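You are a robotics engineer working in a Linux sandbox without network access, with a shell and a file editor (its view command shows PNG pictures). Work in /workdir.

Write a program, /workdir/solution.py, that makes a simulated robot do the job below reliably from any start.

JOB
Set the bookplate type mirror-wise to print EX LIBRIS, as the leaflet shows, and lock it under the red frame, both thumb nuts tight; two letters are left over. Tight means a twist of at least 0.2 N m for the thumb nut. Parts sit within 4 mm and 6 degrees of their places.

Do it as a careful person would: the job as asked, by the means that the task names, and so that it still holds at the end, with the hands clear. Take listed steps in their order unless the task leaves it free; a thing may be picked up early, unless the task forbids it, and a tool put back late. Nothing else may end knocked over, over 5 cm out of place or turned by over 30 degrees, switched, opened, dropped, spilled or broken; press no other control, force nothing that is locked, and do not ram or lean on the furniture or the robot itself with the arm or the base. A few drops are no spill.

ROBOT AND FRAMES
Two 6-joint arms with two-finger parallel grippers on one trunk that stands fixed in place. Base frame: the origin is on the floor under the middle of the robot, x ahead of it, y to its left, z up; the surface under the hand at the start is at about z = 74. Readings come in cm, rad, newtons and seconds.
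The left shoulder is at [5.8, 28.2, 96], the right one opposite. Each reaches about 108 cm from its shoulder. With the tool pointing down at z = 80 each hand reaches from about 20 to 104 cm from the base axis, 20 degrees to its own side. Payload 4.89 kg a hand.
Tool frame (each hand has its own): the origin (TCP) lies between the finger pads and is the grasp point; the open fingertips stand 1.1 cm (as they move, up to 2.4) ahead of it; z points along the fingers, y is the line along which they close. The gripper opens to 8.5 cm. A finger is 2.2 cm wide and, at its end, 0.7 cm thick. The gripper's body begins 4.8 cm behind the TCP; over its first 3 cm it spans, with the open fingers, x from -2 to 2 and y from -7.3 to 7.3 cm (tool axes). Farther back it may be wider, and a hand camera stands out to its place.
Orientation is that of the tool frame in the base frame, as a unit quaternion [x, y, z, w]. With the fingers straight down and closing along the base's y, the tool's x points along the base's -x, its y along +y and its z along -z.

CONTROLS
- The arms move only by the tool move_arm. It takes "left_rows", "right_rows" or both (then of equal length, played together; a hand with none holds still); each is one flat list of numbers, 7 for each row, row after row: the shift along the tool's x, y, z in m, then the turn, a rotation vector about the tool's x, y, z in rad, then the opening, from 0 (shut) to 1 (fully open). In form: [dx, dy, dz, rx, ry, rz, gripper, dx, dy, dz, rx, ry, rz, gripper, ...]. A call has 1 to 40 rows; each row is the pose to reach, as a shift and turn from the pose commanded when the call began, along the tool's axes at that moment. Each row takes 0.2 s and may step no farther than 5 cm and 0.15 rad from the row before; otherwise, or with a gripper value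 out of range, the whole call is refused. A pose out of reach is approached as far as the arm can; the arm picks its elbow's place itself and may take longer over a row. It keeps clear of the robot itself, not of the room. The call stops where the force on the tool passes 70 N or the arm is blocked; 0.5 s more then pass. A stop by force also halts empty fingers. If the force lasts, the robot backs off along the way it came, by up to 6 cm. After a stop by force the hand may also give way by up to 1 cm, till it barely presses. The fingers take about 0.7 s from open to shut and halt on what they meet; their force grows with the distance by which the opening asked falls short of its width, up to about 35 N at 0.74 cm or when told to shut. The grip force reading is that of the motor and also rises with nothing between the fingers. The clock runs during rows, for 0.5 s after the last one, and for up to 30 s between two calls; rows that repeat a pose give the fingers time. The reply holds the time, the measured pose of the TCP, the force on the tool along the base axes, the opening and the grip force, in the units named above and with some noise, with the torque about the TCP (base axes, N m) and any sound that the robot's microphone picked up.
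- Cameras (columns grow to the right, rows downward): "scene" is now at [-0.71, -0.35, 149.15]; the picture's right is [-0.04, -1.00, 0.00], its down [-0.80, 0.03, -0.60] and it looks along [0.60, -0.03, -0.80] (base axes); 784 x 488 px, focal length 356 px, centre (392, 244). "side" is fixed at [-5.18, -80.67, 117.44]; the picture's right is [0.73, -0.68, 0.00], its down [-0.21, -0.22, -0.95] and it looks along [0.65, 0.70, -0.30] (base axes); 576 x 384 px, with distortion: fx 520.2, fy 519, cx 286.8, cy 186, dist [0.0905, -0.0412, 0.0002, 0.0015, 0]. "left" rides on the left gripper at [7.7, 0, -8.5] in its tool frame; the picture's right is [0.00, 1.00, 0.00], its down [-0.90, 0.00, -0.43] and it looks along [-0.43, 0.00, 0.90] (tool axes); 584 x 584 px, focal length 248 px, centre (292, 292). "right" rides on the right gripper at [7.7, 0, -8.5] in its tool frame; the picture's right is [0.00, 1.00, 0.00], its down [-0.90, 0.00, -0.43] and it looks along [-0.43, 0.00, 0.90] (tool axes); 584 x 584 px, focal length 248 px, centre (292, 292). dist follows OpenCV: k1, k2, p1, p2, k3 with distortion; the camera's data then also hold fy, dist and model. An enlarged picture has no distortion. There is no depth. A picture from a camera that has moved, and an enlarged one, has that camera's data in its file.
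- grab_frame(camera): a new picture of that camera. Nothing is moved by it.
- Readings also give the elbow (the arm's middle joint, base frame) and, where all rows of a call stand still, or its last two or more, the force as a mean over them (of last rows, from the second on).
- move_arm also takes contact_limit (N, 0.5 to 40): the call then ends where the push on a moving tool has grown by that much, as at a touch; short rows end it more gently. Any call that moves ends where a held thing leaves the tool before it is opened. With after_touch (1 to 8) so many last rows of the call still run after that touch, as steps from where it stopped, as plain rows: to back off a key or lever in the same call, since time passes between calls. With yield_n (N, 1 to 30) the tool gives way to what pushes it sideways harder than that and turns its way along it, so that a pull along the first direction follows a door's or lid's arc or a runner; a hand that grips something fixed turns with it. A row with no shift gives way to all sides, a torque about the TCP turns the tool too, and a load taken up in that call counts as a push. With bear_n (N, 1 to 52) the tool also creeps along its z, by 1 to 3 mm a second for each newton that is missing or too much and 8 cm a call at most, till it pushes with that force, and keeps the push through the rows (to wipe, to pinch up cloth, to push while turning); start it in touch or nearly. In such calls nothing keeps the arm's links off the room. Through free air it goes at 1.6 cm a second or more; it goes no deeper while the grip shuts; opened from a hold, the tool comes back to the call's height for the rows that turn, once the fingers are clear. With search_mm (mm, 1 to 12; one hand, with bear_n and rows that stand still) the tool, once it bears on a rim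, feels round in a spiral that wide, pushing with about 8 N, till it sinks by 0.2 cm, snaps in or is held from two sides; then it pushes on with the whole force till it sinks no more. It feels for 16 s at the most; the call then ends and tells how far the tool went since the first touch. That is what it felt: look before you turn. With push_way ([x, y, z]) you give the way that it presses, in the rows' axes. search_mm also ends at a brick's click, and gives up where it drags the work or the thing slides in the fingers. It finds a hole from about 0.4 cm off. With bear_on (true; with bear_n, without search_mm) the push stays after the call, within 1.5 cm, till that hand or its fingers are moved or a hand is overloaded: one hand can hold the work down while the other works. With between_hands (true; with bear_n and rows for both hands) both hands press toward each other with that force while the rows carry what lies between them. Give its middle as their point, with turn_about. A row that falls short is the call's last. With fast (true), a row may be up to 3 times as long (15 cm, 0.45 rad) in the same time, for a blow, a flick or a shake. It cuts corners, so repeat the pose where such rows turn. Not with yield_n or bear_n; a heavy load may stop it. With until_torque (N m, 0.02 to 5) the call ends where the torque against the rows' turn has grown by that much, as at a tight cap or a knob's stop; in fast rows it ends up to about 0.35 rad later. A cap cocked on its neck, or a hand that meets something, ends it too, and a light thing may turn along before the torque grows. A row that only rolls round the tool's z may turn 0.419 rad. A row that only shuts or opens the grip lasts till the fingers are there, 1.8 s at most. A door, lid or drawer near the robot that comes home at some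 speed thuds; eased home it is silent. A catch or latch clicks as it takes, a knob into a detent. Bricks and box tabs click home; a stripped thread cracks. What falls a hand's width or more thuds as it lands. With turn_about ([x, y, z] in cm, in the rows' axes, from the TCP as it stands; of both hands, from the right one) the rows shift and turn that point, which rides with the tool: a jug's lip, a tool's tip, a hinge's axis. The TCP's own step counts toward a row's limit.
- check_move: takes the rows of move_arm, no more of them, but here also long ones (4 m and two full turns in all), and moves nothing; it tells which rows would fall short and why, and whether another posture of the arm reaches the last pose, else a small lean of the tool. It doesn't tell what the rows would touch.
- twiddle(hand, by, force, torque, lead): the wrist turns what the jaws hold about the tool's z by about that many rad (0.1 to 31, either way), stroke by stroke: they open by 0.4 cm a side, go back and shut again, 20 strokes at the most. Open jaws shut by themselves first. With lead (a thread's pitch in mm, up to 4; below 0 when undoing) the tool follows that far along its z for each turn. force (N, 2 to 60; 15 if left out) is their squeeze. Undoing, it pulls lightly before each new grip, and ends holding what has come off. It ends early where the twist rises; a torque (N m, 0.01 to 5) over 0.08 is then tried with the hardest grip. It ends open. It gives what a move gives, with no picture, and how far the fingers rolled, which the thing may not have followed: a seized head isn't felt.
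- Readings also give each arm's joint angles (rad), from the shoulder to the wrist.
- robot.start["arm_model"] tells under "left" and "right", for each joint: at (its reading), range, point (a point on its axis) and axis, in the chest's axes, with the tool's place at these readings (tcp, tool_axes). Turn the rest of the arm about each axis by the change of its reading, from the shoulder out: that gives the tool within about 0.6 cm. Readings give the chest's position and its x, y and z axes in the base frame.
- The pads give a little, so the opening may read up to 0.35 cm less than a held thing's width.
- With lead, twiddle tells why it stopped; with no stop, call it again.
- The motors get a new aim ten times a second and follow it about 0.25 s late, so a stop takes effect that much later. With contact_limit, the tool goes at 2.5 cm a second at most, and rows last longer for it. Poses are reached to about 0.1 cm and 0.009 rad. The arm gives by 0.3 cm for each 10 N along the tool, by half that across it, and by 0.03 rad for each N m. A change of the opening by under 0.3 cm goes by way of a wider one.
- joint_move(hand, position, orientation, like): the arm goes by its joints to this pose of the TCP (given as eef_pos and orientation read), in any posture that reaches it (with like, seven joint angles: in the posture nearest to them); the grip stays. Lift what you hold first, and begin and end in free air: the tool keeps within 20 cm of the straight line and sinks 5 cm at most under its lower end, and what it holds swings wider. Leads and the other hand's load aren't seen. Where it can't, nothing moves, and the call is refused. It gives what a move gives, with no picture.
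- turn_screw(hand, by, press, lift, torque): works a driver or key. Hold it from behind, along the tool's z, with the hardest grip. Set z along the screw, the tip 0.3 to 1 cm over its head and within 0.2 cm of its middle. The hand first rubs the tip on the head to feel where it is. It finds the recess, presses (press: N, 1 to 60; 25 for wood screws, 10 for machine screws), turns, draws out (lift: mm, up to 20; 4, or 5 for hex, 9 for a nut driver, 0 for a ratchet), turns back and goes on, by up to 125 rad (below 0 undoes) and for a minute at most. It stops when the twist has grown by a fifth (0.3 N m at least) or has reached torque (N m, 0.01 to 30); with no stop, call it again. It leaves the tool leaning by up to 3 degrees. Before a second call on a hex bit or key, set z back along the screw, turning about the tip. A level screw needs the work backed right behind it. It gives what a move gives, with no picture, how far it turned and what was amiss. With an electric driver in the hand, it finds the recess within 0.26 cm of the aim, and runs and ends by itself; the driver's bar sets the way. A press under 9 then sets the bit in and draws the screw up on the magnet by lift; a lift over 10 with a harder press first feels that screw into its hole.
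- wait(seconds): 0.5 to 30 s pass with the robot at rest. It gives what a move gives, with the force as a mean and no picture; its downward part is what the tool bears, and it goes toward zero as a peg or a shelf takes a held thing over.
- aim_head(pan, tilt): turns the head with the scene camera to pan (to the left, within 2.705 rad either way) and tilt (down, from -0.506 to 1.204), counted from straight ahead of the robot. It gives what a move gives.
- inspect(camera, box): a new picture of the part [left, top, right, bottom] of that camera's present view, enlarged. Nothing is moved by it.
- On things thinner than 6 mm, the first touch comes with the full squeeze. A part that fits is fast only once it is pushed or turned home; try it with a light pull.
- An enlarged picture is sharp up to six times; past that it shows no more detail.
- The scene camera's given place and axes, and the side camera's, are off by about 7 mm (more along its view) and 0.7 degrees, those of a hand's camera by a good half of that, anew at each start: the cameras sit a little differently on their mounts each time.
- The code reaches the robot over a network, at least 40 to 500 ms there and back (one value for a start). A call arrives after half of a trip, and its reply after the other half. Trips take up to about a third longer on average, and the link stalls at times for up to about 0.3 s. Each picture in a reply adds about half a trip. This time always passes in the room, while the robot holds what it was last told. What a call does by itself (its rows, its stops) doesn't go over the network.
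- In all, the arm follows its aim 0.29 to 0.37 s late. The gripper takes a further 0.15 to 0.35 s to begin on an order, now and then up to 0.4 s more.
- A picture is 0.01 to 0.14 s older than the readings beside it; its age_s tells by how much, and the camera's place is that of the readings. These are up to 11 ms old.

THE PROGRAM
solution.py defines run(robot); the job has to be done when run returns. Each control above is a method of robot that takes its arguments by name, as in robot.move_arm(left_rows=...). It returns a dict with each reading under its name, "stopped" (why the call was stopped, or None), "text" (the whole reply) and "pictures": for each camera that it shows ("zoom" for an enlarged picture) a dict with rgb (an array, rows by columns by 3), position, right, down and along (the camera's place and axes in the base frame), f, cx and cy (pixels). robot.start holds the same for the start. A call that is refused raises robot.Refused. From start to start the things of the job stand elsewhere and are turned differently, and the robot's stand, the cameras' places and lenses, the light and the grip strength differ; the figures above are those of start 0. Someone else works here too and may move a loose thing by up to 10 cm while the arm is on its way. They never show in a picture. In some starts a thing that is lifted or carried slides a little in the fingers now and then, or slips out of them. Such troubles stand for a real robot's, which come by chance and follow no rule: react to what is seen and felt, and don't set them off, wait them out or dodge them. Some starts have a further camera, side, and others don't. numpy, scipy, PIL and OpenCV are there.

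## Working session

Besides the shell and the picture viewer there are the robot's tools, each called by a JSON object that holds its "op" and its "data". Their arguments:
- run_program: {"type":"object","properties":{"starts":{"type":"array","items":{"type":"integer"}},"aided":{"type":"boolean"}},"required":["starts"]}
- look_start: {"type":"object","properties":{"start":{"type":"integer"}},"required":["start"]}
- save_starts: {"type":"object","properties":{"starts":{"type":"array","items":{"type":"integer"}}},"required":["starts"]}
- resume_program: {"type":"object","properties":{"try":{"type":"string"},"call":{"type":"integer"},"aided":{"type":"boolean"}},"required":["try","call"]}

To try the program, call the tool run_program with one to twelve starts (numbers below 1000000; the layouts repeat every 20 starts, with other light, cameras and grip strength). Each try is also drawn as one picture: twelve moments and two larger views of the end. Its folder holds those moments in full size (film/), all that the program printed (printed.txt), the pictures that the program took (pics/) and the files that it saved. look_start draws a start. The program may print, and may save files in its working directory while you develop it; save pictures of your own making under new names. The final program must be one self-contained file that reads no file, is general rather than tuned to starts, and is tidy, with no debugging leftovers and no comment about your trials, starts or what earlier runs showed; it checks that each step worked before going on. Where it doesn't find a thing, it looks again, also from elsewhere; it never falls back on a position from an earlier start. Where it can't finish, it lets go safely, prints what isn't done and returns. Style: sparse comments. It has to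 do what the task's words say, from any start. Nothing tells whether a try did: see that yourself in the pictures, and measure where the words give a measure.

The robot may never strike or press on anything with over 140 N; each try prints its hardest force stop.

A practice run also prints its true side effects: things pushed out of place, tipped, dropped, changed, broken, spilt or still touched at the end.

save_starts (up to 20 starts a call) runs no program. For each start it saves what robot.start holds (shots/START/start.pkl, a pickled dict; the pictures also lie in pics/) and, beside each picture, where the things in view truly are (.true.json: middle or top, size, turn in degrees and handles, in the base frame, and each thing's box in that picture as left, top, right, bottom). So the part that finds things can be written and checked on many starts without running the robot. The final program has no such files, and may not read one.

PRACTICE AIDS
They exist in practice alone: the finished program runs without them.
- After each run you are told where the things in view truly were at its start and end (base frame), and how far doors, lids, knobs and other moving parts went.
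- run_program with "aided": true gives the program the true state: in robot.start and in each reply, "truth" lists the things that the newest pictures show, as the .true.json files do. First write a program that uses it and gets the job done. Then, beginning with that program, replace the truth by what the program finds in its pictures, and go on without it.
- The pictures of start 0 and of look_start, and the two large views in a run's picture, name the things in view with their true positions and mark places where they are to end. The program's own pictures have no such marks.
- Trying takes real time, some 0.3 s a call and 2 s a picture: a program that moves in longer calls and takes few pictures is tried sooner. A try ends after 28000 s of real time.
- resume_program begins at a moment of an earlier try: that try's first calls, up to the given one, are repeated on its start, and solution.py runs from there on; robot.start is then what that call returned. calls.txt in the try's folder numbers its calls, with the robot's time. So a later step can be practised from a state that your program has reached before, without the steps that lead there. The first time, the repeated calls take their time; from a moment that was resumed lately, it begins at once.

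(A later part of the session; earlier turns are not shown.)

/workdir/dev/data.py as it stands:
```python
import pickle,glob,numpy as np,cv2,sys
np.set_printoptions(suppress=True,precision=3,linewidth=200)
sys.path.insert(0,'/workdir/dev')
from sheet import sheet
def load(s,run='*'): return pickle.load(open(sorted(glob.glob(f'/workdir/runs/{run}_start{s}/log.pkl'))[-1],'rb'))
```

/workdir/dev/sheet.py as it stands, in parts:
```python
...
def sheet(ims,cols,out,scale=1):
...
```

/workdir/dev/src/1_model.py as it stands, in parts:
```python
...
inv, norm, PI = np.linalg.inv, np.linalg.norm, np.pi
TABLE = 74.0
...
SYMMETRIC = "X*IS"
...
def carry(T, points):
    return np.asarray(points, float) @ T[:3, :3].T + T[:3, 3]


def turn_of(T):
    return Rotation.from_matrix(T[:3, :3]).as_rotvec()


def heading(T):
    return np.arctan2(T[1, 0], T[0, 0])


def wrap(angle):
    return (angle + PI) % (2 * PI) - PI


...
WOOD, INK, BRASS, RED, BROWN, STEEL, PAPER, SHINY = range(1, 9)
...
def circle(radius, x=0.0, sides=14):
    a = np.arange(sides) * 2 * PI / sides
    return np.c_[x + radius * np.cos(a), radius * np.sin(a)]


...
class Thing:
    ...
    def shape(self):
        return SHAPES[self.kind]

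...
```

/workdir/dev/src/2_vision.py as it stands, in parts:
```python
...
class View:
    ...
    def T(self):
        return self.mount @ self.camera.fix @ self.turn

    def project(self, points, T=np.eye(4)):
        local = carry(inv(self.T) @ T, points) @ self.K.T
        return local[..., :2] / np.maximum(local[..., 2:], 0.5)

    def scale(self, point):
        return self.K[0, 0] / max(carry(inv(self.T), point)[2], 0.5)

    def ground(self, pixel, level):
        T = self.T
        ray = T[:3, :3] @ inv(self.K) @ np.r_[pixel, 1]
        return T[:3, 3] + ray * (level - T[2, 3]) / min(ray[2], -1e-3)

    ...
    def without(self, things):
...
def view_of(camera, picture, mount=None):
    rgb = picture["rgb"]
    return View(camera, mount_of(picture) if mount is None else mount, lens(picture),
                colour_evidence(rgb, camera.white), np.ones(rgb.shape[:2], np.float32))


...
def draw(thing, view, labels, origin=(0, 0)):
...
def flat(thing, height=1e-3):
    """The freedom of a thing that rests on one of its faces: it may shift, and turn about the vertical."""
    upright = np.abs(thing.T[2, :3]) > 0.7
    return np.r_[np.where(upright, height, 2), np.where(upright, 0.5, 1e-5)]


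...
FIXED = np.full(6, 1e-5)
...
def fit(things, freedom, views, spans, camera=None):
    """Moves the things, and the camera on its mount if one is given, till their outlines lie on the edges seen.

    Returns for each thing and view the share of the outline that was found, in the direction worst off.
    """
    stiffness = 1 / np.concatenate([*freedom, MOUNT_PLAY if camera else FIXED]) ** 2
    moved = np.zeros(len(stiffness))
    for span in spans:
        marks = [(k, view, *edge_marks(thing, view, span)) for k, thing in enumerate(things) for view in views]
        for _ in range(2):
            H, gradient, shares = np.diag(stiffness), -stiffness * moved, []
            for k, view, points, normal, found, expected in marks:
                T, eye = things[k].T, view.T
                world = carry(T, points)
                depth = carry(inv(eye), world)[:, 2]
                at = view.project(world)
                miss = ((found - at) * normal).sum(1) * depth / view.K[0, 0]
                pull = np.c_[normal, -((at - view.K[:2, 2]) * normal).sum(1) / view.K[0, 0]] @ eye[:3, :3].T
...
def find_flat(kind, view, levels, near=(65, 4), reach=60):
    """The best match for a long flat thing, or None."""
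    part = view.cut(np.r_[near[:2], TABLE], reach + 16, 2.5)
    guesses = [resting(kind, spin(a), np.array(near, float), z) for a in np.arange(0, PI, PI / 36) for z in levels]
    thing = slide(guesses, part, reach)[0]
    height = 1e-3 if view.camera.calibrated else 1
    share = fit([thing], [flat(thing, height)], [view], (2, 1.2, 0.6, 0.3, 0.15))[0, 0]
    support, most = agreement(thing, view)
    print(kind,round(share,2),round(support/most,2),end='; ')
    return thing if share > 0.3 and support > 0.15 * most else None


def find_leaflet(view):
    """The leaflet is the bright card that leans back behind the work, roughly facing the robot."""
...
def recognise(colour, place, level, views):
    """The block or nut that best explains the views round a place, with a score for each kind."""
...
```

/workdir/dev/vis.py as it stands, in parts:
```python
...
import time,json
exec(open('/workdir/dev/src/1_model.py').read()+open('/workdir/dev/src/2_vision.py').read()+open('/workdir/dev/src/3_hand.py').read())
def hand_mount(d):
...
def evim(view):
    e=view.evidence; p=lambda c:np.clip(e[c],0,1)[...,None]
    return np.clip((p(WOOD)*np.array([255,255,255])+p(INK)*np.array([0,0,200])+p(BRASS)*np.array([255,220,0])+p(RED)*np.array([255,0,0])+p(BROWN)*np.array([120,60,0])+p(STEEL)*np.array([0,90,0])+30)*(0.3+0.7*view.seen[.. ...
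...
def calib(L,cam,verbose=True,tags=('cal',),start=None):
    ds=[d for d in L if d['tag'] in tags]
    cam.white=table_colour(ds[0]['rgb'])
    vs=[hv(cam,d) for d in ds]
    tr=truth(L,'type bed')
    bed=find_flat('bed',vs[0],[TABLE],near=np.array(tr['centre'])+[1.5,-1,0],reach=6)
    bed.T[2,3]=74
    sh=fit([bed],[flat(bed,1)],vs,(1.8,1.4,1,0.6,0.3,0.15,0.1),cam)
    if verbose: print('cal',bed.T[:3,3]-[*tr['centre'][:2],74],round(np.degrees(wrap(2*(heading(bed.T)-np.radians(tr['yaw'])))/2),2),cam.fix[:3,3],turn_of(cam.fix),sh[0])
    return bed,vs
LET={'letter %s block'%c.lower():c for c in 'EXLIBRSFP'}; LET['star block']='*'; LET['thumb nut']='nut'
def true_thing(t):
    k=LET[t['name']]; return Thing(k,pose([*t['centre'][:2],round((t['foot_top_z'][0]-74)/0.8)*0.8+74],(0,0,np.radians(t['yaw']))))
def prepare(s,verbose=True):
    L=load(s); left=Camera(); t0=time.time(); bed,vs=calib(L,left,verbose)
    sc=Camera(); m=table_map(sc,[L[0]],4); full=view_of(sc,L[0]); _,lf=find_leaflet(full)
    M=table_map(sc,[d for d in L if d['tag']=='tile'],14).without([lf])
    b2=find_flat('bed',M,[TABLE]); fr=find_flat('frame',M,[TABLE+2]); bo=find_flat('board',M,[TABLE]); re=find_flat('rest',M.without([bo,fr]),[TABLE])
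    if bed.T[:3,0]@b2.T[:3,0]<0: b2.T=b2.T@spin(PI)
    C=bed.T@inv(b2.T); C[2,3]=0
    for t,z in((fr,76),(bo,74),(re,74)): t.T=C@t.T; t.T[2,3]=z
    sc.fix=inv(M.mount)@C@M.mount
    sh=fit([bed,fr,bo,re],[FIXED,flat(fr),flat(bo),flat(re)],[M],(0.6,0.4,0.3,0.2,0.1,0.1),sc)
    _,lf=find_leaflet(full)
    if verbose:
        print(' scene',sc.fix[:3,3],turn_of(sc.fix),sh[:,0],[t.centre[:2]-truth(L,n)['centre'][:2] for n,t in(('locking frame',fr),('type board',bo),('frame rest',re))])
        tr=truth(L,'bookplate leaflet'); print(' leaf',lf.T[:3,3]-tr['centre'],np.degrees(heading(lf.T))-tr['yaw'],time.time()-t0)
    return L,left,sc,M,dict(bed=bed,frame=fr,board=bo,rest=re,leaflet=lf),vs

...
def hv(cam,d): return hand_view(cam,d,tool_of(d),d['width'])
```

```bash
cd /workdir; python3 - <<'E'
s=open('dev/src/2_vision.py').read()
s=s.replace('''    moved = np.zeros(len(stiffness))
''','''    moved = np.zeros(len(stiffness))
    if camera:
        moved[-6:] = np.r_[camera.fix[:3, 3], turn_of(camera.fix)]
''')
s=s.replace("    print(kind,round(share,2),round(support/most,2),end='; ')\n","")
s=s.replace("return thing if share > 0.3 and support > 0.15 * most else None","return thing if support > 0.5 * most else None")
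s=s.replace('''    height = 1e-3 if view.camera.calibrated else 1
    share = fit([thing], [flat(thing, height)], [view], (2, 1.2, 0.6, 0.3, 0.15))[0, 0]
''','''    fit([thing], [flat(thing)], [view], (2, 1.2, 0.6, 0.4))
''')
s+='''def blobs(view, colour, least):
    """Where the view shows patches of a colour of at least so many cm2, largest first, as pixels."""
    mask = (view.evidence[colour] > 0.2) & (view.seen > 0.9)
    mask = cv2.morphologyEx(mask.astype(np.uint8), cv2.MORPH_OPEN, np.ones((3, 3)))
    if colour == WOOD:
        mask |= cv2.morphologyEx(mask, cv2.MORPH_CLOSE, np.ones((7, 7))) & (view.evidence[INK] > -0.5)
    count, labels, stats, middles = cv2.connectedComponentsWithStats(mask)
    found = []
    for k in sorted(range(1, count), key=lambda k: -stats[k, cv2.CC_STAT_AREA]):
        area = stats[k, cv2.CC_STAT_AREA] / view.scale(view.ground(middles[k], TABLE + 1.5)) ** 2
        if area > least:
            pixels = np.argwhere(labels == k)[:, ::-1].astype(np.float32)
            parts = min(int(area / 15) + 1, 4)
            found += list(cv2.kmeans(pixels, parts, None, (3, 20, 0.1), 2, cv2.KMEANS_PP_CENTERS)[2])
    return found


'''
open('dev/src/2_vision.py','w').write(s)
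s=open('dev/vis.py').read()
s=s.replace("[flat(bed,1)]","[flat(bed)]")
a=s.index("    sh=fit([bed,fr,bo,re]"); b=s.index("    _,lf=find_leaflet(full)\n    if")
s=s[:a]+"    sh=fit([bed],[FIXED],[M],(0.6,0.4,0.3,0.2,0.1,0.1),sc)\n    for t in(fr,bo,re): fit([t],[flat(t)],[M],(1.5,.8,.4))\n"+s[b:]
s+='''
def true_list(L):
    out=[]
    for d in L[:7]:
        for t in d['truth']:
            if t['name'] in LET and not any(t['name']==o['name'] and norm(np.array(t['centre'])-o['centre'])<1 for o in out): out.append(t)
    return out
def level_at(W,p):
    for k in('board','rest'):
        q=carry(inv(W[k].T),p)
        if (np.abs(q[:2])<W[k].shape.corners.max(0)[:2]).all(): return TABLE+0.8
    return TABLE
def show(t,T):
    tr=min(T,key=lambda o:norm(np.array(o['centre'])-t.centre)); k=LET[tr['name']]
    sym=2 if k in SYMMETRIC else 1
    sc=sorted(t.scores.items(),key=lambda kv:-kv[1])
    return '%s%s/%s tilt %3.0f/%3d err %s yaw %4.0f q %.2f next %s'%('  ' if k==t.kind else '!!',t.kind,k,np.degrees(t.tilt),tr['tilt'],(t.centre-tr['centre']-[0,0,0.04]).round(2),np.degrees(wrap(sym*(heading(t.T)-np.radians(tr['yaw'])))/sym),t.quality,[(a,round(float(b),2)) for a,b in sc[1:2]])
'''
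open('dev/vis.py','w').write(s)
E
cat > /tmp/a.py <<'E'
exec(open('dev/vis.py').read())
P={}
for s in(24,25,27,32,37,38):
    print(s); L,left,sc,M,W,vs=prepare(s); T=true_list(L); t0=time.time()
    M=M.without([W['frame']])
    for col in(WOOD,BRASS):
        for px in blobs(M,col,2):
            p=M.ground(px,TABLE+1.5); lev=level_at(W,M.ground(px,TABLE+2.2)); p=M.ground(px,lev+1.4)
            t=recognise(col,p,lev,[M]); print(show(t,T))
    print(time.time()-t0)
    P[s]=(left,sc,W)
pickle.dump(P,open('/tmp/P.pkl','wb'))
E
python3 /tmp/a.py
```

```text
24
cal [-0.048  0.024 -0.   ] -0.56 [-0.005  0.137  0.264] [-0.006 -0.     0.006] [0.972 0.972 0.937 0.929 0.964]
 scene [ 0.201 -0.293  0.063] [-0.006  0.003  0.012] [0.98] [array([-0.237, -0.054]), array([ 0.352, -0.045]), array([ 0.005, -0.092])]
 leaf [ -8.6  -0.7 -13.3] 0.0 5.066643476486206
  I/I tilt  90/  0 err [16.76 24.51 -0.14] yaw   34 q 0.41 next [('F', -0.26)]
  I/I tilt 172/  0 err [17.38 14.36  0.04] yaw    0 q 0.72 next [('F', -0.22)]
  X/X tilt   0/  0 err [ 0.2  -0.13  0.01] yaw    2 q 0.57 next [('B', -0.62)]
  L/L tilt   0/  0 err [0.52 0.02 0.01] yaw   -0 q 0.74 next [('I', -0.62)]
  R/R tilt   0/  0 err [0.36 0.06 0.01] yaw   -1 q 0.69 next [('B', -0.52)]
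  E/E tilt   0/  0 err [ 0.32 -0.11  0.01] yaw   -5 q 0.67 next [('F', -0.26)]
  B/B tilt   0/  0 err [0.44 0.09 0.01] yaw    1 q 0.63 next [('S', -0.11)]
  I/I tilt   0/  0 err [ 0.31 -0.11  0.01] yaw    3 q 0.69 next [('F', -0.86)]
  S/S tilt   0/  0 err [0.26 0.12 0.01] yaw   -4 q 0.65 next [('E', -0.6)]
!!I/* tilt 104/  0 err [ 0.94  0.81 -1.03] yaw   10 q 0.76 next [('*', -0.28)]
!!P/E tilt   0/  0 err [-5.33  6.75  0.81] yaw  -44 q 0.35 next [('I', -0.16)]
!!F/R tilt   0/  0 err [6.56 3.71 0.81] yaw -150 q 0.60 next [('I', -1.39)]
  I/I tilt   0/  0 err [0.2  0.07 0.01] yaw   -4 q 0.64 next [('F', -1.28)]
!!nut/I tilt  90/  0 err [25.76 22.51 -0.05] yaw   69 q 0.31 next []
  nut/nut tilt 180/  0 err [ 0.4  -0.06  0.01] yaw -164 q 0.78 next []
  nut/nut tilt  90/ 90 err [-0.27  0.14  0.05] yaw  -82 q 0.63 next []
58.90711951255798
25
cal [-0.048 -0.03   0.   ] 0.5 [-0.251 -0.192 -0.11 ] [ 0.005 -0.004 -0.007] [0.975 0.97  0.94  0.96  0.966]
 scene [ 0.342  0.528 -0.498] [ 0.007  0.018 -0.003] [0.973] [array([0.126, 0.041]), array([0.007, 0.004]), array([ 0.304, -0.107])]
 leaf [ -8.1  -0.4 -13.3] 0.0 5.537327766418457
!!I/L tilt 171/  0 err [15.76 13.29  0.03] yaw  -54 q 0.76 next [('F', -0.24)]
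!!I/L tilt  90/  0 err [14.94 23.42 -0.14] yaw  159 q 0.41 next [('F', -0.31)]
  B/B tilt   0/  0 err [-0.11  0.03  0.01] yaw   -6 q 0.67 next [('E', -0.08)]
!!L/S tilt  90/  0 err [ 0.61 -0.22 -0.64] yaw  -53 q 0.69 next [('*', -0.02)]
!!I/L tilt 180/  0 err [-0.56 -0.18  0.01] yaw    6 q 0.78 next [('F', -0.1)]
!!*/X tilt  90/  0 err [ 0.43  0.11 -0.69] yaw  -76 q 0.71 next [('L', -0.03)]
!!L/R tilt  90/  0 err [ 0.4   0.28 -0.64] yaw  -96 q 0.68 next [('E', -0.03)]
!!I/L tilt 180/  0 err [-9.97 -4.54  0.81] yaw -132 q 0.56 next [('F', -0.04)]
!!F/E tilt   0/  0 err [-0.11  0.    0.01] yaw    3 q 0.69 next [('I', -0.21)]
  I/I tilt  95/ 90 err [ 0.12  0.01 -0.17] yaw   67 q 0.86 next [('F', -0.14)]
!!F/X tilt   0/  0 err [10.71 10.33  0.81] yaw   58 q 0.62 next [('*', -0.75)]
  */* tilt  90/ 90 err [-0.02  0.01 -0.04] yaw    0 q 0.77 next [('F', -0.08)]
  I/I tilt   0/  0 err [ 0.12 -0.1   0.01] yaw   -4 q 0.59 next [('F', -0.38)]
!!nut/L tilt  90/  0 err [24.14 22.85 -0.05] yaw  -20 q -0.26 next []
  nut/nut tilt 180/  0 err [ 0.45 -0.14  0.01] yaw  -62 q 0.76 next []
  nut/nut tilt 180/  0 err [ 0.53 -0.22  0.01] yaw  125 q 0.77 next []
53.94044041633606
27
cal [0.087 0.059 0.   ] -0.21 [ 0.003 -0.21   0.162] [-0.008  0.005 -0.002] [0.827 0.961 0.973 0.974 0.785]
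 scene [-0.229  0.096  0.194] [0.003 0.    0.008] [0.973] [array([0.097, 0.049]), array([-0.045, -0.018]), array([ 0.332, -0.052])]
 leaf [ -8.1  -0.  -13.3] 1.0 4.007305145263672
!!P/nut tilt  90/  0 err [-35.14   8.67  -0.44] yaw  141 q 0.39 next [('B', -0.02)]
!!P/nut tilt  90/  0 err [-34.95  16.79  -0.24] yaw   43 q 0.50 next [('X', -0.01)]
  R/R tilt   0/  0 err [0.04 0.07 0.01] yaw    5 q 0.65 next [('L', -0.02)]
  X/X tilt   0/  0 err [0.02 0.01 0.01] yaw   -2 q 0.62 next [('R', -0.62)]
!!S/B tilt   3/  0 err [ 0.05  0.04 -0.06] yaw    1 q 0.71 next [('E', -0.01)]
!!I/* tilt  90/  0 err [ 0.74  0.33 -0.84] yaw   70 q 0.73 next [('F', -0.12)]
  I/I tilt   0/  0 err [0.05 0.08 0.01] yaw    4 q 0.62 next [('F', -0.38)]
  S/S tilt   0/  0 err [0.13 0.1  0.01] yaw    2 q 0.60 next [('E', -0.23)]
  B/B tilt  90/  0 err [-26.81  -1.88  -0.14] yaw  -55 q 0.38 next [('E', -0.02)]
  L/L tilt   0/  0 err [ 0.03 -0.01  0.01] yaw    3 q 0.67 next [('I', -0.61)]
  I/I tilt 180/  0 err [ 2.92 -4.98  0.01] yaw  -76 q 0.41 next [('F', -0.06)]
  E/E tilt   0/  0 err [0.07 0.01 0.01] yaw    2 q 0.62 next [('L', -0.11)]
!!F/I tilt   0/  0 err [-3.7  -7.15  0.01] yaw    5 q 0.47 next [('I', -0.43)]
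  I/I tilt   0/  0 err [-0.01  0.03  0.01] yaw    4 q 0.29 next [('F', -0.27)]
!!B/* tilt  90/  0 err [-27.62   2.92  -0.14] yaw   86 q 0.08 next [('E', -0.06)]
!!B/nut tilt  90/  0 err [-31.18 -20.04   0.56] yaw   91 q 0.15 next [('R', -0.21)]
  nut/nut tilt 180/  0 err [ 0.64 -0.23  0.01] yaw   40 q 0.75 next []
  nut/nut tilt 180/  0 err [0.45 0.09 0.01] yaw   24 q 0.77 next []
65.69821238517761
32
cal [-0.028 -0.    -0.   ] -0.41 [-0.009 -0.331  0.473] [-0.006 -0.001 -0.002] [0.967 0.972 0.97  0.972 0.964]
 scene [ 0.251 -0.295  0.24 ] [0.004 0.009 0.004] [0.98] [array([-0.072,  0.021]), array([-0.244, -0.048]), array([ 0.225, -0.082])]
 leaf [ -7.5  -0.7 -13.3] -1.0 4.959197521209717
!!F/nut tilt 180/  0 err [-24.64  -9.51   0.71] yaw  -47 q 0.76 next [('R', -0.02)]
!!L/nut tilt 180/  0 err [-24.75  -1.93   0.71] yaw  -47 q 0.70 next [('X', -0.0)]
!!L/S tilt  90/ 90 err [-0.16 -0.02 -0.04] yaw    0 q 0.83 next [('*', -0.08)]
  I/I tilt 180/  0 err [15.73 18.78  0.01] yaw  -68 q -0.28 next [('F', -0.17)]
!!*/B tilt  90/ 20 err [ 0.53  0.05 -1.09] yaw -143 q 0.74 next [('F', -0.05)]
  R/R tilt   0/  0 err [-0.02  0.02  0.01] yaw   -3 q 0.67 next [('B', -0.4)]
  */* tilt   0/  0 err [ 0.04 -0.02  0.01] yaw    5 q 0.73 next [('F', -0.12)]
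  X/X tilt  90/ 90 err [-0.07 -0.04  0.01] yaw   65 q 0.75 next [('R', -0.9)]
  I/I tilt   0/  0 err [-0.19 -0.05  0.01] yaw   -0 q 0.58 next [('F', -0.25)]
!!F/E tilt   4/  0 err [-0.03  0.01 -0.08] yaw    3 q 0.79 next [('L', -0.06)]
  I/I tilt   0/  0 err [-0.07 -0.01  0.01] yaw   -6 q 0.72 next [('F', -1.4)]
  I/I tilt   0/  0 err [-8.73 -1.81  0.81] yaw   28 q 0.34 next [('L', -0.08)]
!!*/L tilt  90/  0 err [ 0.04  0.   -0.14] yaw -179 q 0.56 next [('L', -0.04)]
!!F/X tilt   0/ 90 err [5.27 0.68 1.21] yaw   82 q 0.34 next [('I', -0.9)]
  nut/nut tilt 180/  0 err [ 0.39 -0.17  0.01] yaw -139 q 0.73 next []
  nut/nut tilt 180/  0 err [ 0.41 -0.12  0.01] yaw  -45 q 0.78 next []
59.888495206832886
37
cal [ 0.022  0.045 -0.   ] 0.35 [ 0.235 -0.055  0.378] [0.005 0.001 0.005] [0.974 0.967 0.973 0.964 0.968]
 scene [-0.222  0.062  0.521] [ 0.007 -0.004 -0.007] [0.972] [array([-0.11 ,  0.177]), array([0.171, 0.016]), array([ 0.005, -0.09 ])]
 leaf [ -7.7  -0.5 -13.3] -1.0 4.95192551612854
!!I/R tilt 180/  0 err [21.32 19.22  0.01] yaw -101 q 0.43 next [('F', -0.0)]
!!I/R tilt  87/  0 err [22.55  9.13 -0.09] yaw   45 q 0.76 next [('F', -0.17)]
!!P/X tilt   0/ 20 err [-4.22 -2.03  0.41] yaw    4 q 0.44 next [('X', -0.28)]
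!!*/X tilt  90/ 20 err [ 0.79  0.41 -1.09] yaw   16 q 0.62 next [('F', -0.02)]
  B/B tilt   8/ 10 err [ 0.53  0.1  -0.5 ] yaw   -0 q 0.77 next [('S', -0.17)]
  S/S tilt   0/  0 err [-0.02  0.03  0.01] yaw   -4 q 0.65 next [('I', -0.46)]
  R/R tilt   0/  0 err [0.32 0.11 0.01] yaw   -3 q 0.44 next [('F', -0.21)]
  L/L tilt   0/  0 err [0.32 0.23 0.01] yaw    2 q 0.72 next [('*', -0.68)]
!!L/E tilt   0/  0 err [0.14 0.03 0.01] yaw    1 q 0.66 next [('F', -0.14)]
  I/I tilt   0/  0 err [0.11 0.02 0.01] yaw   -4 q 0.66 next [('F', -1.25)]
!!F/* tilt 180/  0 err [ 0.01 -0.13  0.01] yaw   -1 q 0.74 next [('*', -0.11)]
!!F/B tilt   0/ 10 err [ 1.22  9.16 -0.29] yaw  145 q 0.56 next [('I', -0.86)]
  I/I tilt   0/  0 err [ 0.27 -0.01  0.01] yaw   -1 q 0.68 next [('F', -1.25)]
!!nut/R tilt  90/  0 err [30.57 17.22 -0.05] yaw   88 q 0.07 next []
  nut/nut tilt 180/  0 err [ 0.47 -0.02  0.01] yaw -146 q 0.76 next []
  nut/nut tilt 180/  0 err [ 0.44 -0.08  0.01] yaw   84 q 0.75 next []
56.126519203186035
38
cal [ 0.012 -0.001 -0.   ] -0.29 [ 0.174  0.204 -0.139] [-0.003  0.004  0.004] [0.835 0.964 0.973 0.969 0.963]
 scene [-0.218  0.014  1.705] [-0.009  0.009  0.005] [0.974] [array([-0.265, -0.081]), array([ 0.332, -0.086]), array([ 0.028, -0.148])]
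 leaf [ -8.5  -0.5 -13.3] 0.0 4.7051990032196045
  */* tilt   0/  0 err [0.47 0.01 0.01] yaw    3 q 0.73 next [('E', -0.28)]
  R/R tilt   0/  0 err [ 0.31 -0.01  0.01] yaw    3 q 0.70 next [('B', -0.76)]
  X/X tilt   0/  0 err [ 0.41 -0.06  0.01] yaw    1 q 0.55 next [('R', -1.18)]
  I/I tilt   0/  0 err [ 0.28 -0.11  0.01] yaw    5 q 0.66 next [('F', -1.32)]
!!E/S tilt  90/ 90 err [ 0.22 -0.12 -0.04] yaw   -2 q 0.79 next [('S', -0.09)]
!!I/X tilt 175/  0 err [21.72  6.64  0.08] yaw    1 q -0.36 next [('F', -0.29)]
  L/L tilt   0/  0 err [0.29 0.02 0.01] yaw   -4 q 0.76 next [('I', -0.69)]
  I/I tilt  90/ 90 err [ 0.07 -0.05 -0.04] yaw   12 q 0.78 next [('F', -0.87)]
  E/E tilt   0/  0 err [0.31 0.06 0.01] yaw    4 q 0.69 next [('L', -0.06)]
  B/B tilt   0/  0 err [ 0.22 -0.02  0.01] yaw    3 q 0.67 next [('S', -0.32)]
!!L/I tilt   7/  0 err [-9.1   4.11  0.9 ] yaw  -51 q 0.22 next [('I', -0.02)]
!!F/L tilt   0/  0 err [ 8.21 -0.35  0.81] yaw -132 q 0.41 next [('I', -1.16)]
!!I/X tilt   0/  0 err [22.59  1.16  0.01] yaw  -18 q 0.70 next [('F', -0.12)]
  nut/nut tilt 180/  0 err [ 0.23 -0.19  0.01] yaw   14 q 0.74 next []
  nut/nut tilt 180/  0 err [ 0.19 -0.13  0.01] yaw   31 q 0.80 next []
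59.17448973655701
```

```bash
cd /workdir; cat > /tmp/b.py <<'E'
exec(open('dev/vis.py').read())
P=pickle.load(open('/tmp/P.pkl','rb')); ims=[]
for s in(25,27):
    L=load(s); left,sc,W=P[s]; tiles=[d for d in L if d['tag']=='tile']; T=[t for t in true_list(L) if not t['tilt']]
    row=[[],[]]
    for t in T[:8]:
        th=true_thing(t)
        d=max(tiles,key=lambda d:-norm(view_of(sc,dict(d,rgb=d['rgb'][:8,:8])).project(th.centre)-[392,244]))
        v=view_of(sc,d); u=v.project(th.centre).astype(int); r=32
        row[0].append(cv2.resize(cv2.getRectSubPix(d['rgb'],(2*r,2*r),(float(u[0]),float(u[1]))),(240,240),interpolation=cv2.INTER_NEAREST))
        row[1].append(cv2.resize(cv2.getRectSubPix(evim(v),(2*r,2*r),(float(u[0]),float(u[1]))),(240,240),interpolation=cv2.INTER_NEAREST))
    ims+=row[0]+row[1]
    k=[d for d in L if d['tag']=='look'][:8]
    ims+=[cv2.resize(evim(hv(left,d))[130:450,130:450],(240,240)) for d in k]
sheet(ims,8,'my/s.png')
E
python3 /tmp/b.py
```

```text
(no output)
```

View /workdir/my/s.png

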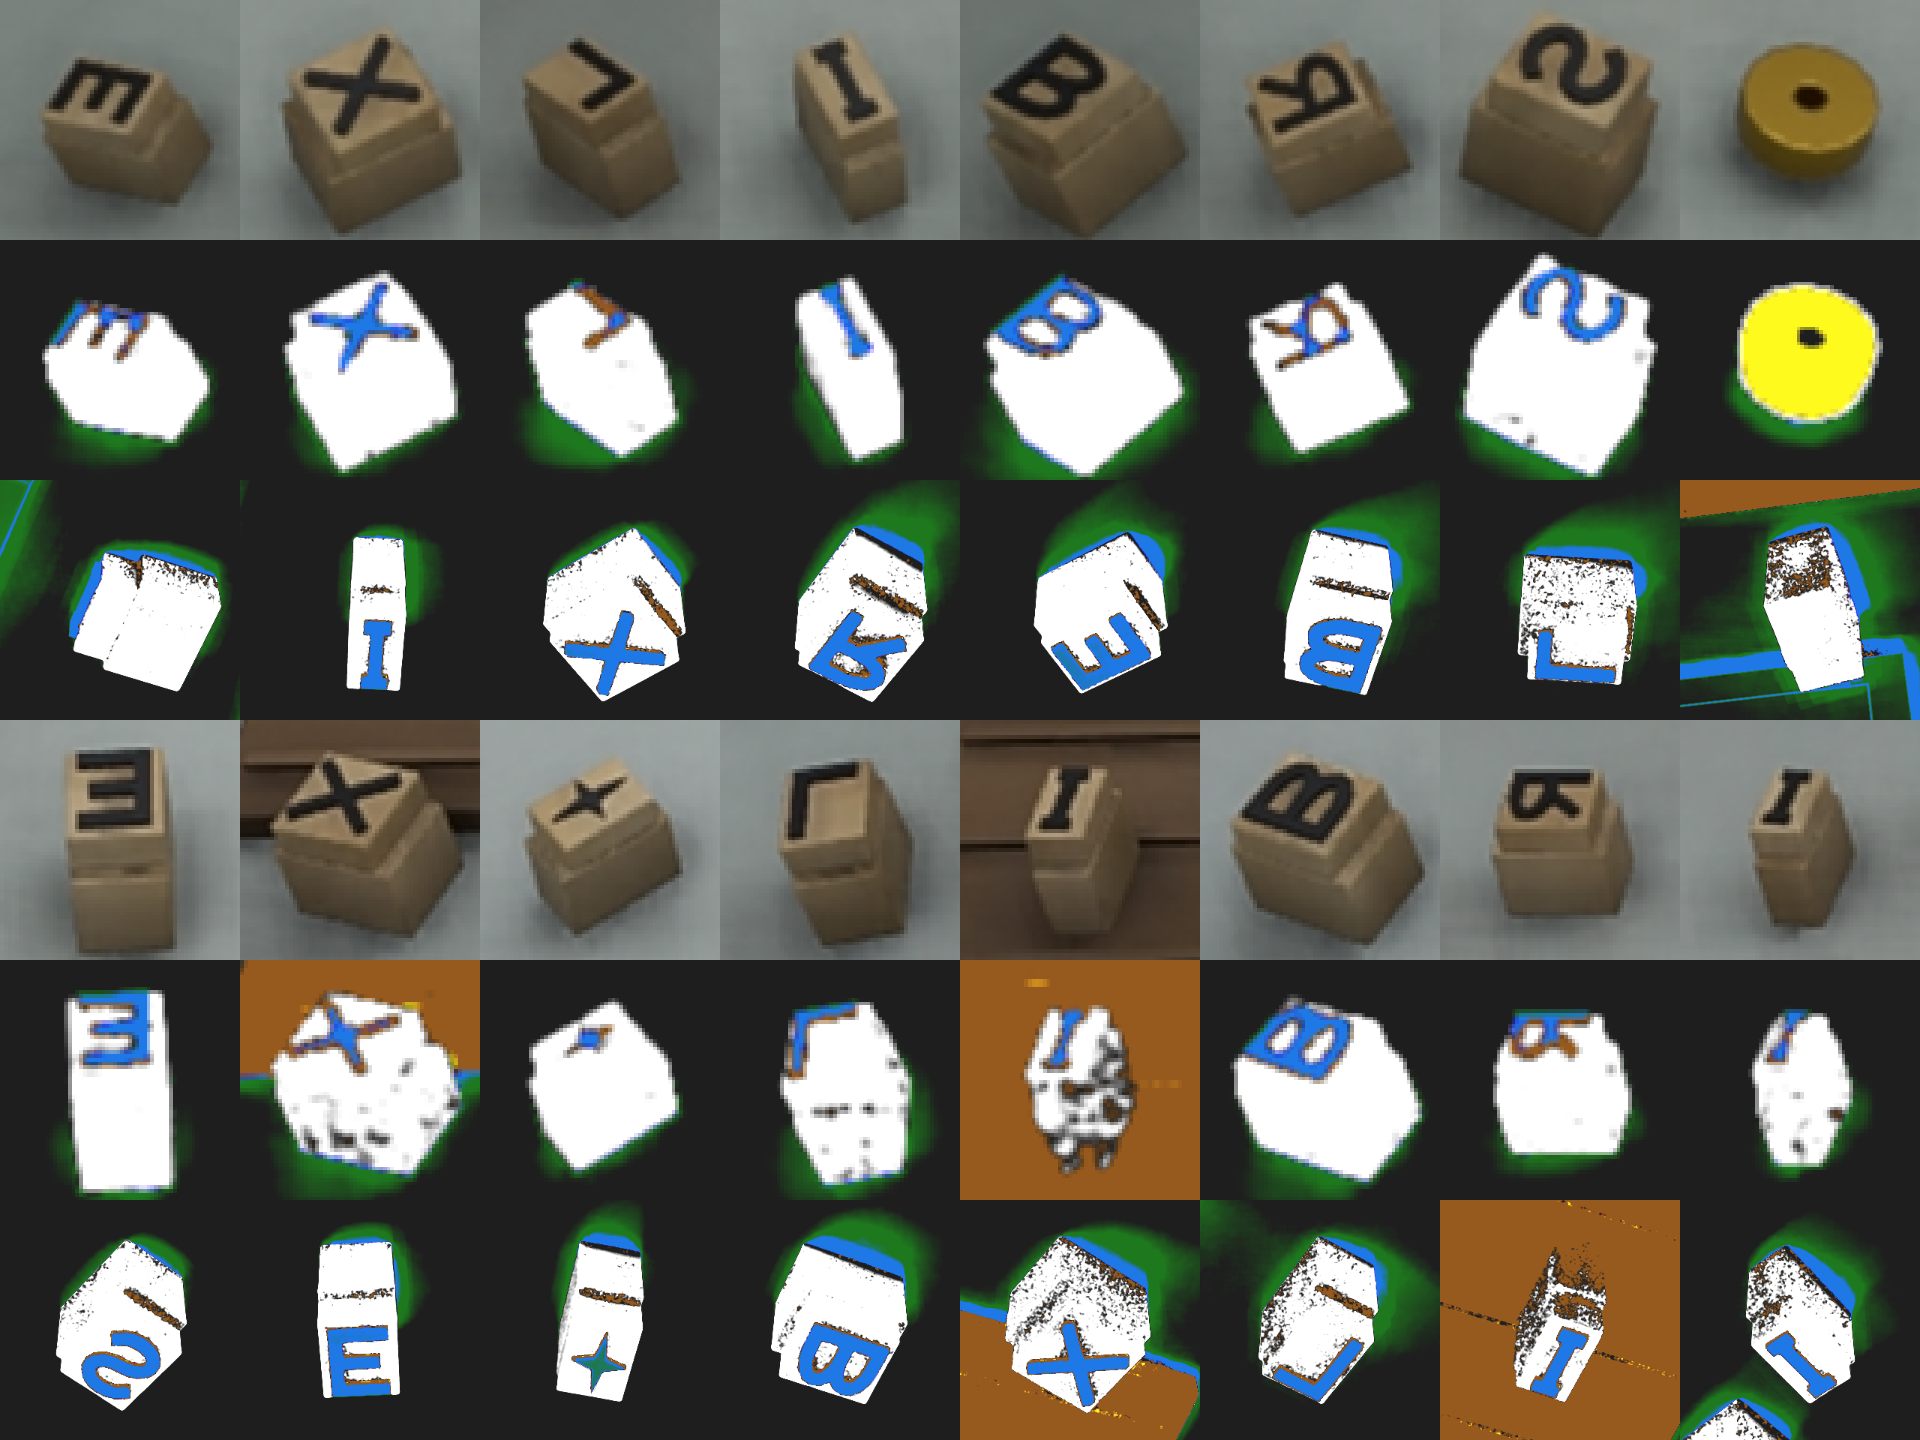

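```bash
cd /workdir; cat > /tmp/b.py <<'E'
exec(open('dev/vis.py').read())
P=pickle.load(open('/tmp/P.pkl','rb')); X={}
def add(k,v): X.setdefault(k,[]).append(v[::max(1,len(v)//1500)])
for s in P:
    L=load(s); left,sc,W=P[s]; T=[t for t in true_list(L) if not t['tilt'] and 'nut' not in t['name']]
    for d in L:
        if d['tag'] not in('tile','look','near') or d['cam']=='right': continue
        cam=sc if d['cam']=='scene' else left; v=view_of(cam,d) if cam is sc else hv(cam,d)
        light=cv2.GaussianBlur(d['rgb'].astype(np.float32),(0,0),1.0 if cam is sc else 2)/cam.white
        k=np.ones((7,7) if cam is sc else (17,17)); allb=np.zeros(v.seen.shape,np.uint8)
        for t in d['truth']:
            if t['name'] in LET:
                th=true_thing(t)
                if carry(inv(v.T),th.centre)[2]<5: continue
                lab=np.zeros(v.seen.shape,np.uint8); draw(th,v,lab); allb|=lab
                if not t['tilt'] and th.kind!='nut':
                    m=(cv2.erode((lab==WOOD).astype(np.uint8),k)>0)&(v.seen>.9)
                    add('on' if t['centre'][2]>76 else 'off',light[m])
        for n in('board','rest'):
            if carry(inv(v.T),W[n].T@np.array([0,0,0,1.]))[2]<3 if False else False: continue
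            if (carry(inv(v.T)@W[n].T,W[n].shape.corners)[:,2]<2).any(): continue
            lab=np.zeros(v.seen.shape,np.uint8); draw(W[n],v,lab); draw(W['frame'],v,allb) if cam is sc else 0
            m=(cv2.erode(lab,np.ones((len(k)*2,)*2))>0)&(cv2.dilate(allb,np.ones((len(k)*4,)*2))==0)&(v.seen>.9)
            add(n,light[m])
X={k:np.concatenate(v) for k,v in X.items()}
def feats(x):
    g=x.mean(1); return np.c_[(x[:,0]-x[:,1])/g,(x[:,1]-x[:,2])/g,g,np.ones(len(g))]
ims=[]
for k,x in X.items(): print(k,len(x),np.percentile(feats(x)[:,:3],[2,50,98],axis=0).T.round(2).tolist())
pos=feats(np.r_[np.repeat(X['on'],3,0),X['off']]); neg=feats(np.r_[X['board'],X['rest']]); neg=neg[neg[:,0]>0.1]; pos=pos[pos[:,0]>.1]
from scipy.optimize import minimize
r=minimize(lambda w:np.logaddexp(0,-pos@w).mean()+np.logaddexp(0,neg@w).mean(),np.zeros(4)); w=r.x; print(w,w/-w[0],r.fun)
for k,x in X.items(): print(k,np.percentile(feats(x)@w/-w[0],[2,10,25,50,75,90,98]).round(3))
im=np.zeros((600,1200,3),np.uint8)
for k,c in(('off',(255,255,255)),('board',(255,120,0)),('rest',(255,0,0)),('on',(0,255,0))):
    f=feats(X[k][::5]); 
    for a,b,g in f[:,:3]:
        cv2.circle(im,(int(a*1200),int(b*1200)),0,c); cv2.circle(im,(900+int((a-0.5*b-.1)*1500),int(g*500)),0,c)
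cv2.imwrite('my/s.png',im[...,::-1])
E
python3 /tmp/b.py
```

```text
off 176115 [[0.15, 0.21, 0.27], [0.18, 0.24, 0.3], [0.3, 0.5, 0.85]]
board 102603 [[0.24, 0.29, 0.39], [0.15, 0.21, 0.3], [0.17, 0.43, 0.56]]
rest 28274 [[0.25, 0.28, 0.32], [0.16, 0.2, 0.23], [0.37, 0.54, 0.61]]
on 14776 [[0.17, 0.26, 0.36], [0.2, 0.25, 0.35], [0.25, 0.44, 0.84]]
[-104.767  107.377    0.349    2.654] [-1.     1.025  0.003  0.025] 0.13338114541192736
off [0.023 0.039 0.052 0.066 0.08  0.091 0.105]
board [-0.093 -0.077 -0.066 -0.054 -0.042 -0.029  0.026]
rest [-0.099 -0.08  -0.066 -0.053 -0.043 -0.033 -0.021]
on [-0.009  0.002  0.017  0.031  0.048  0.06   0.083]
```

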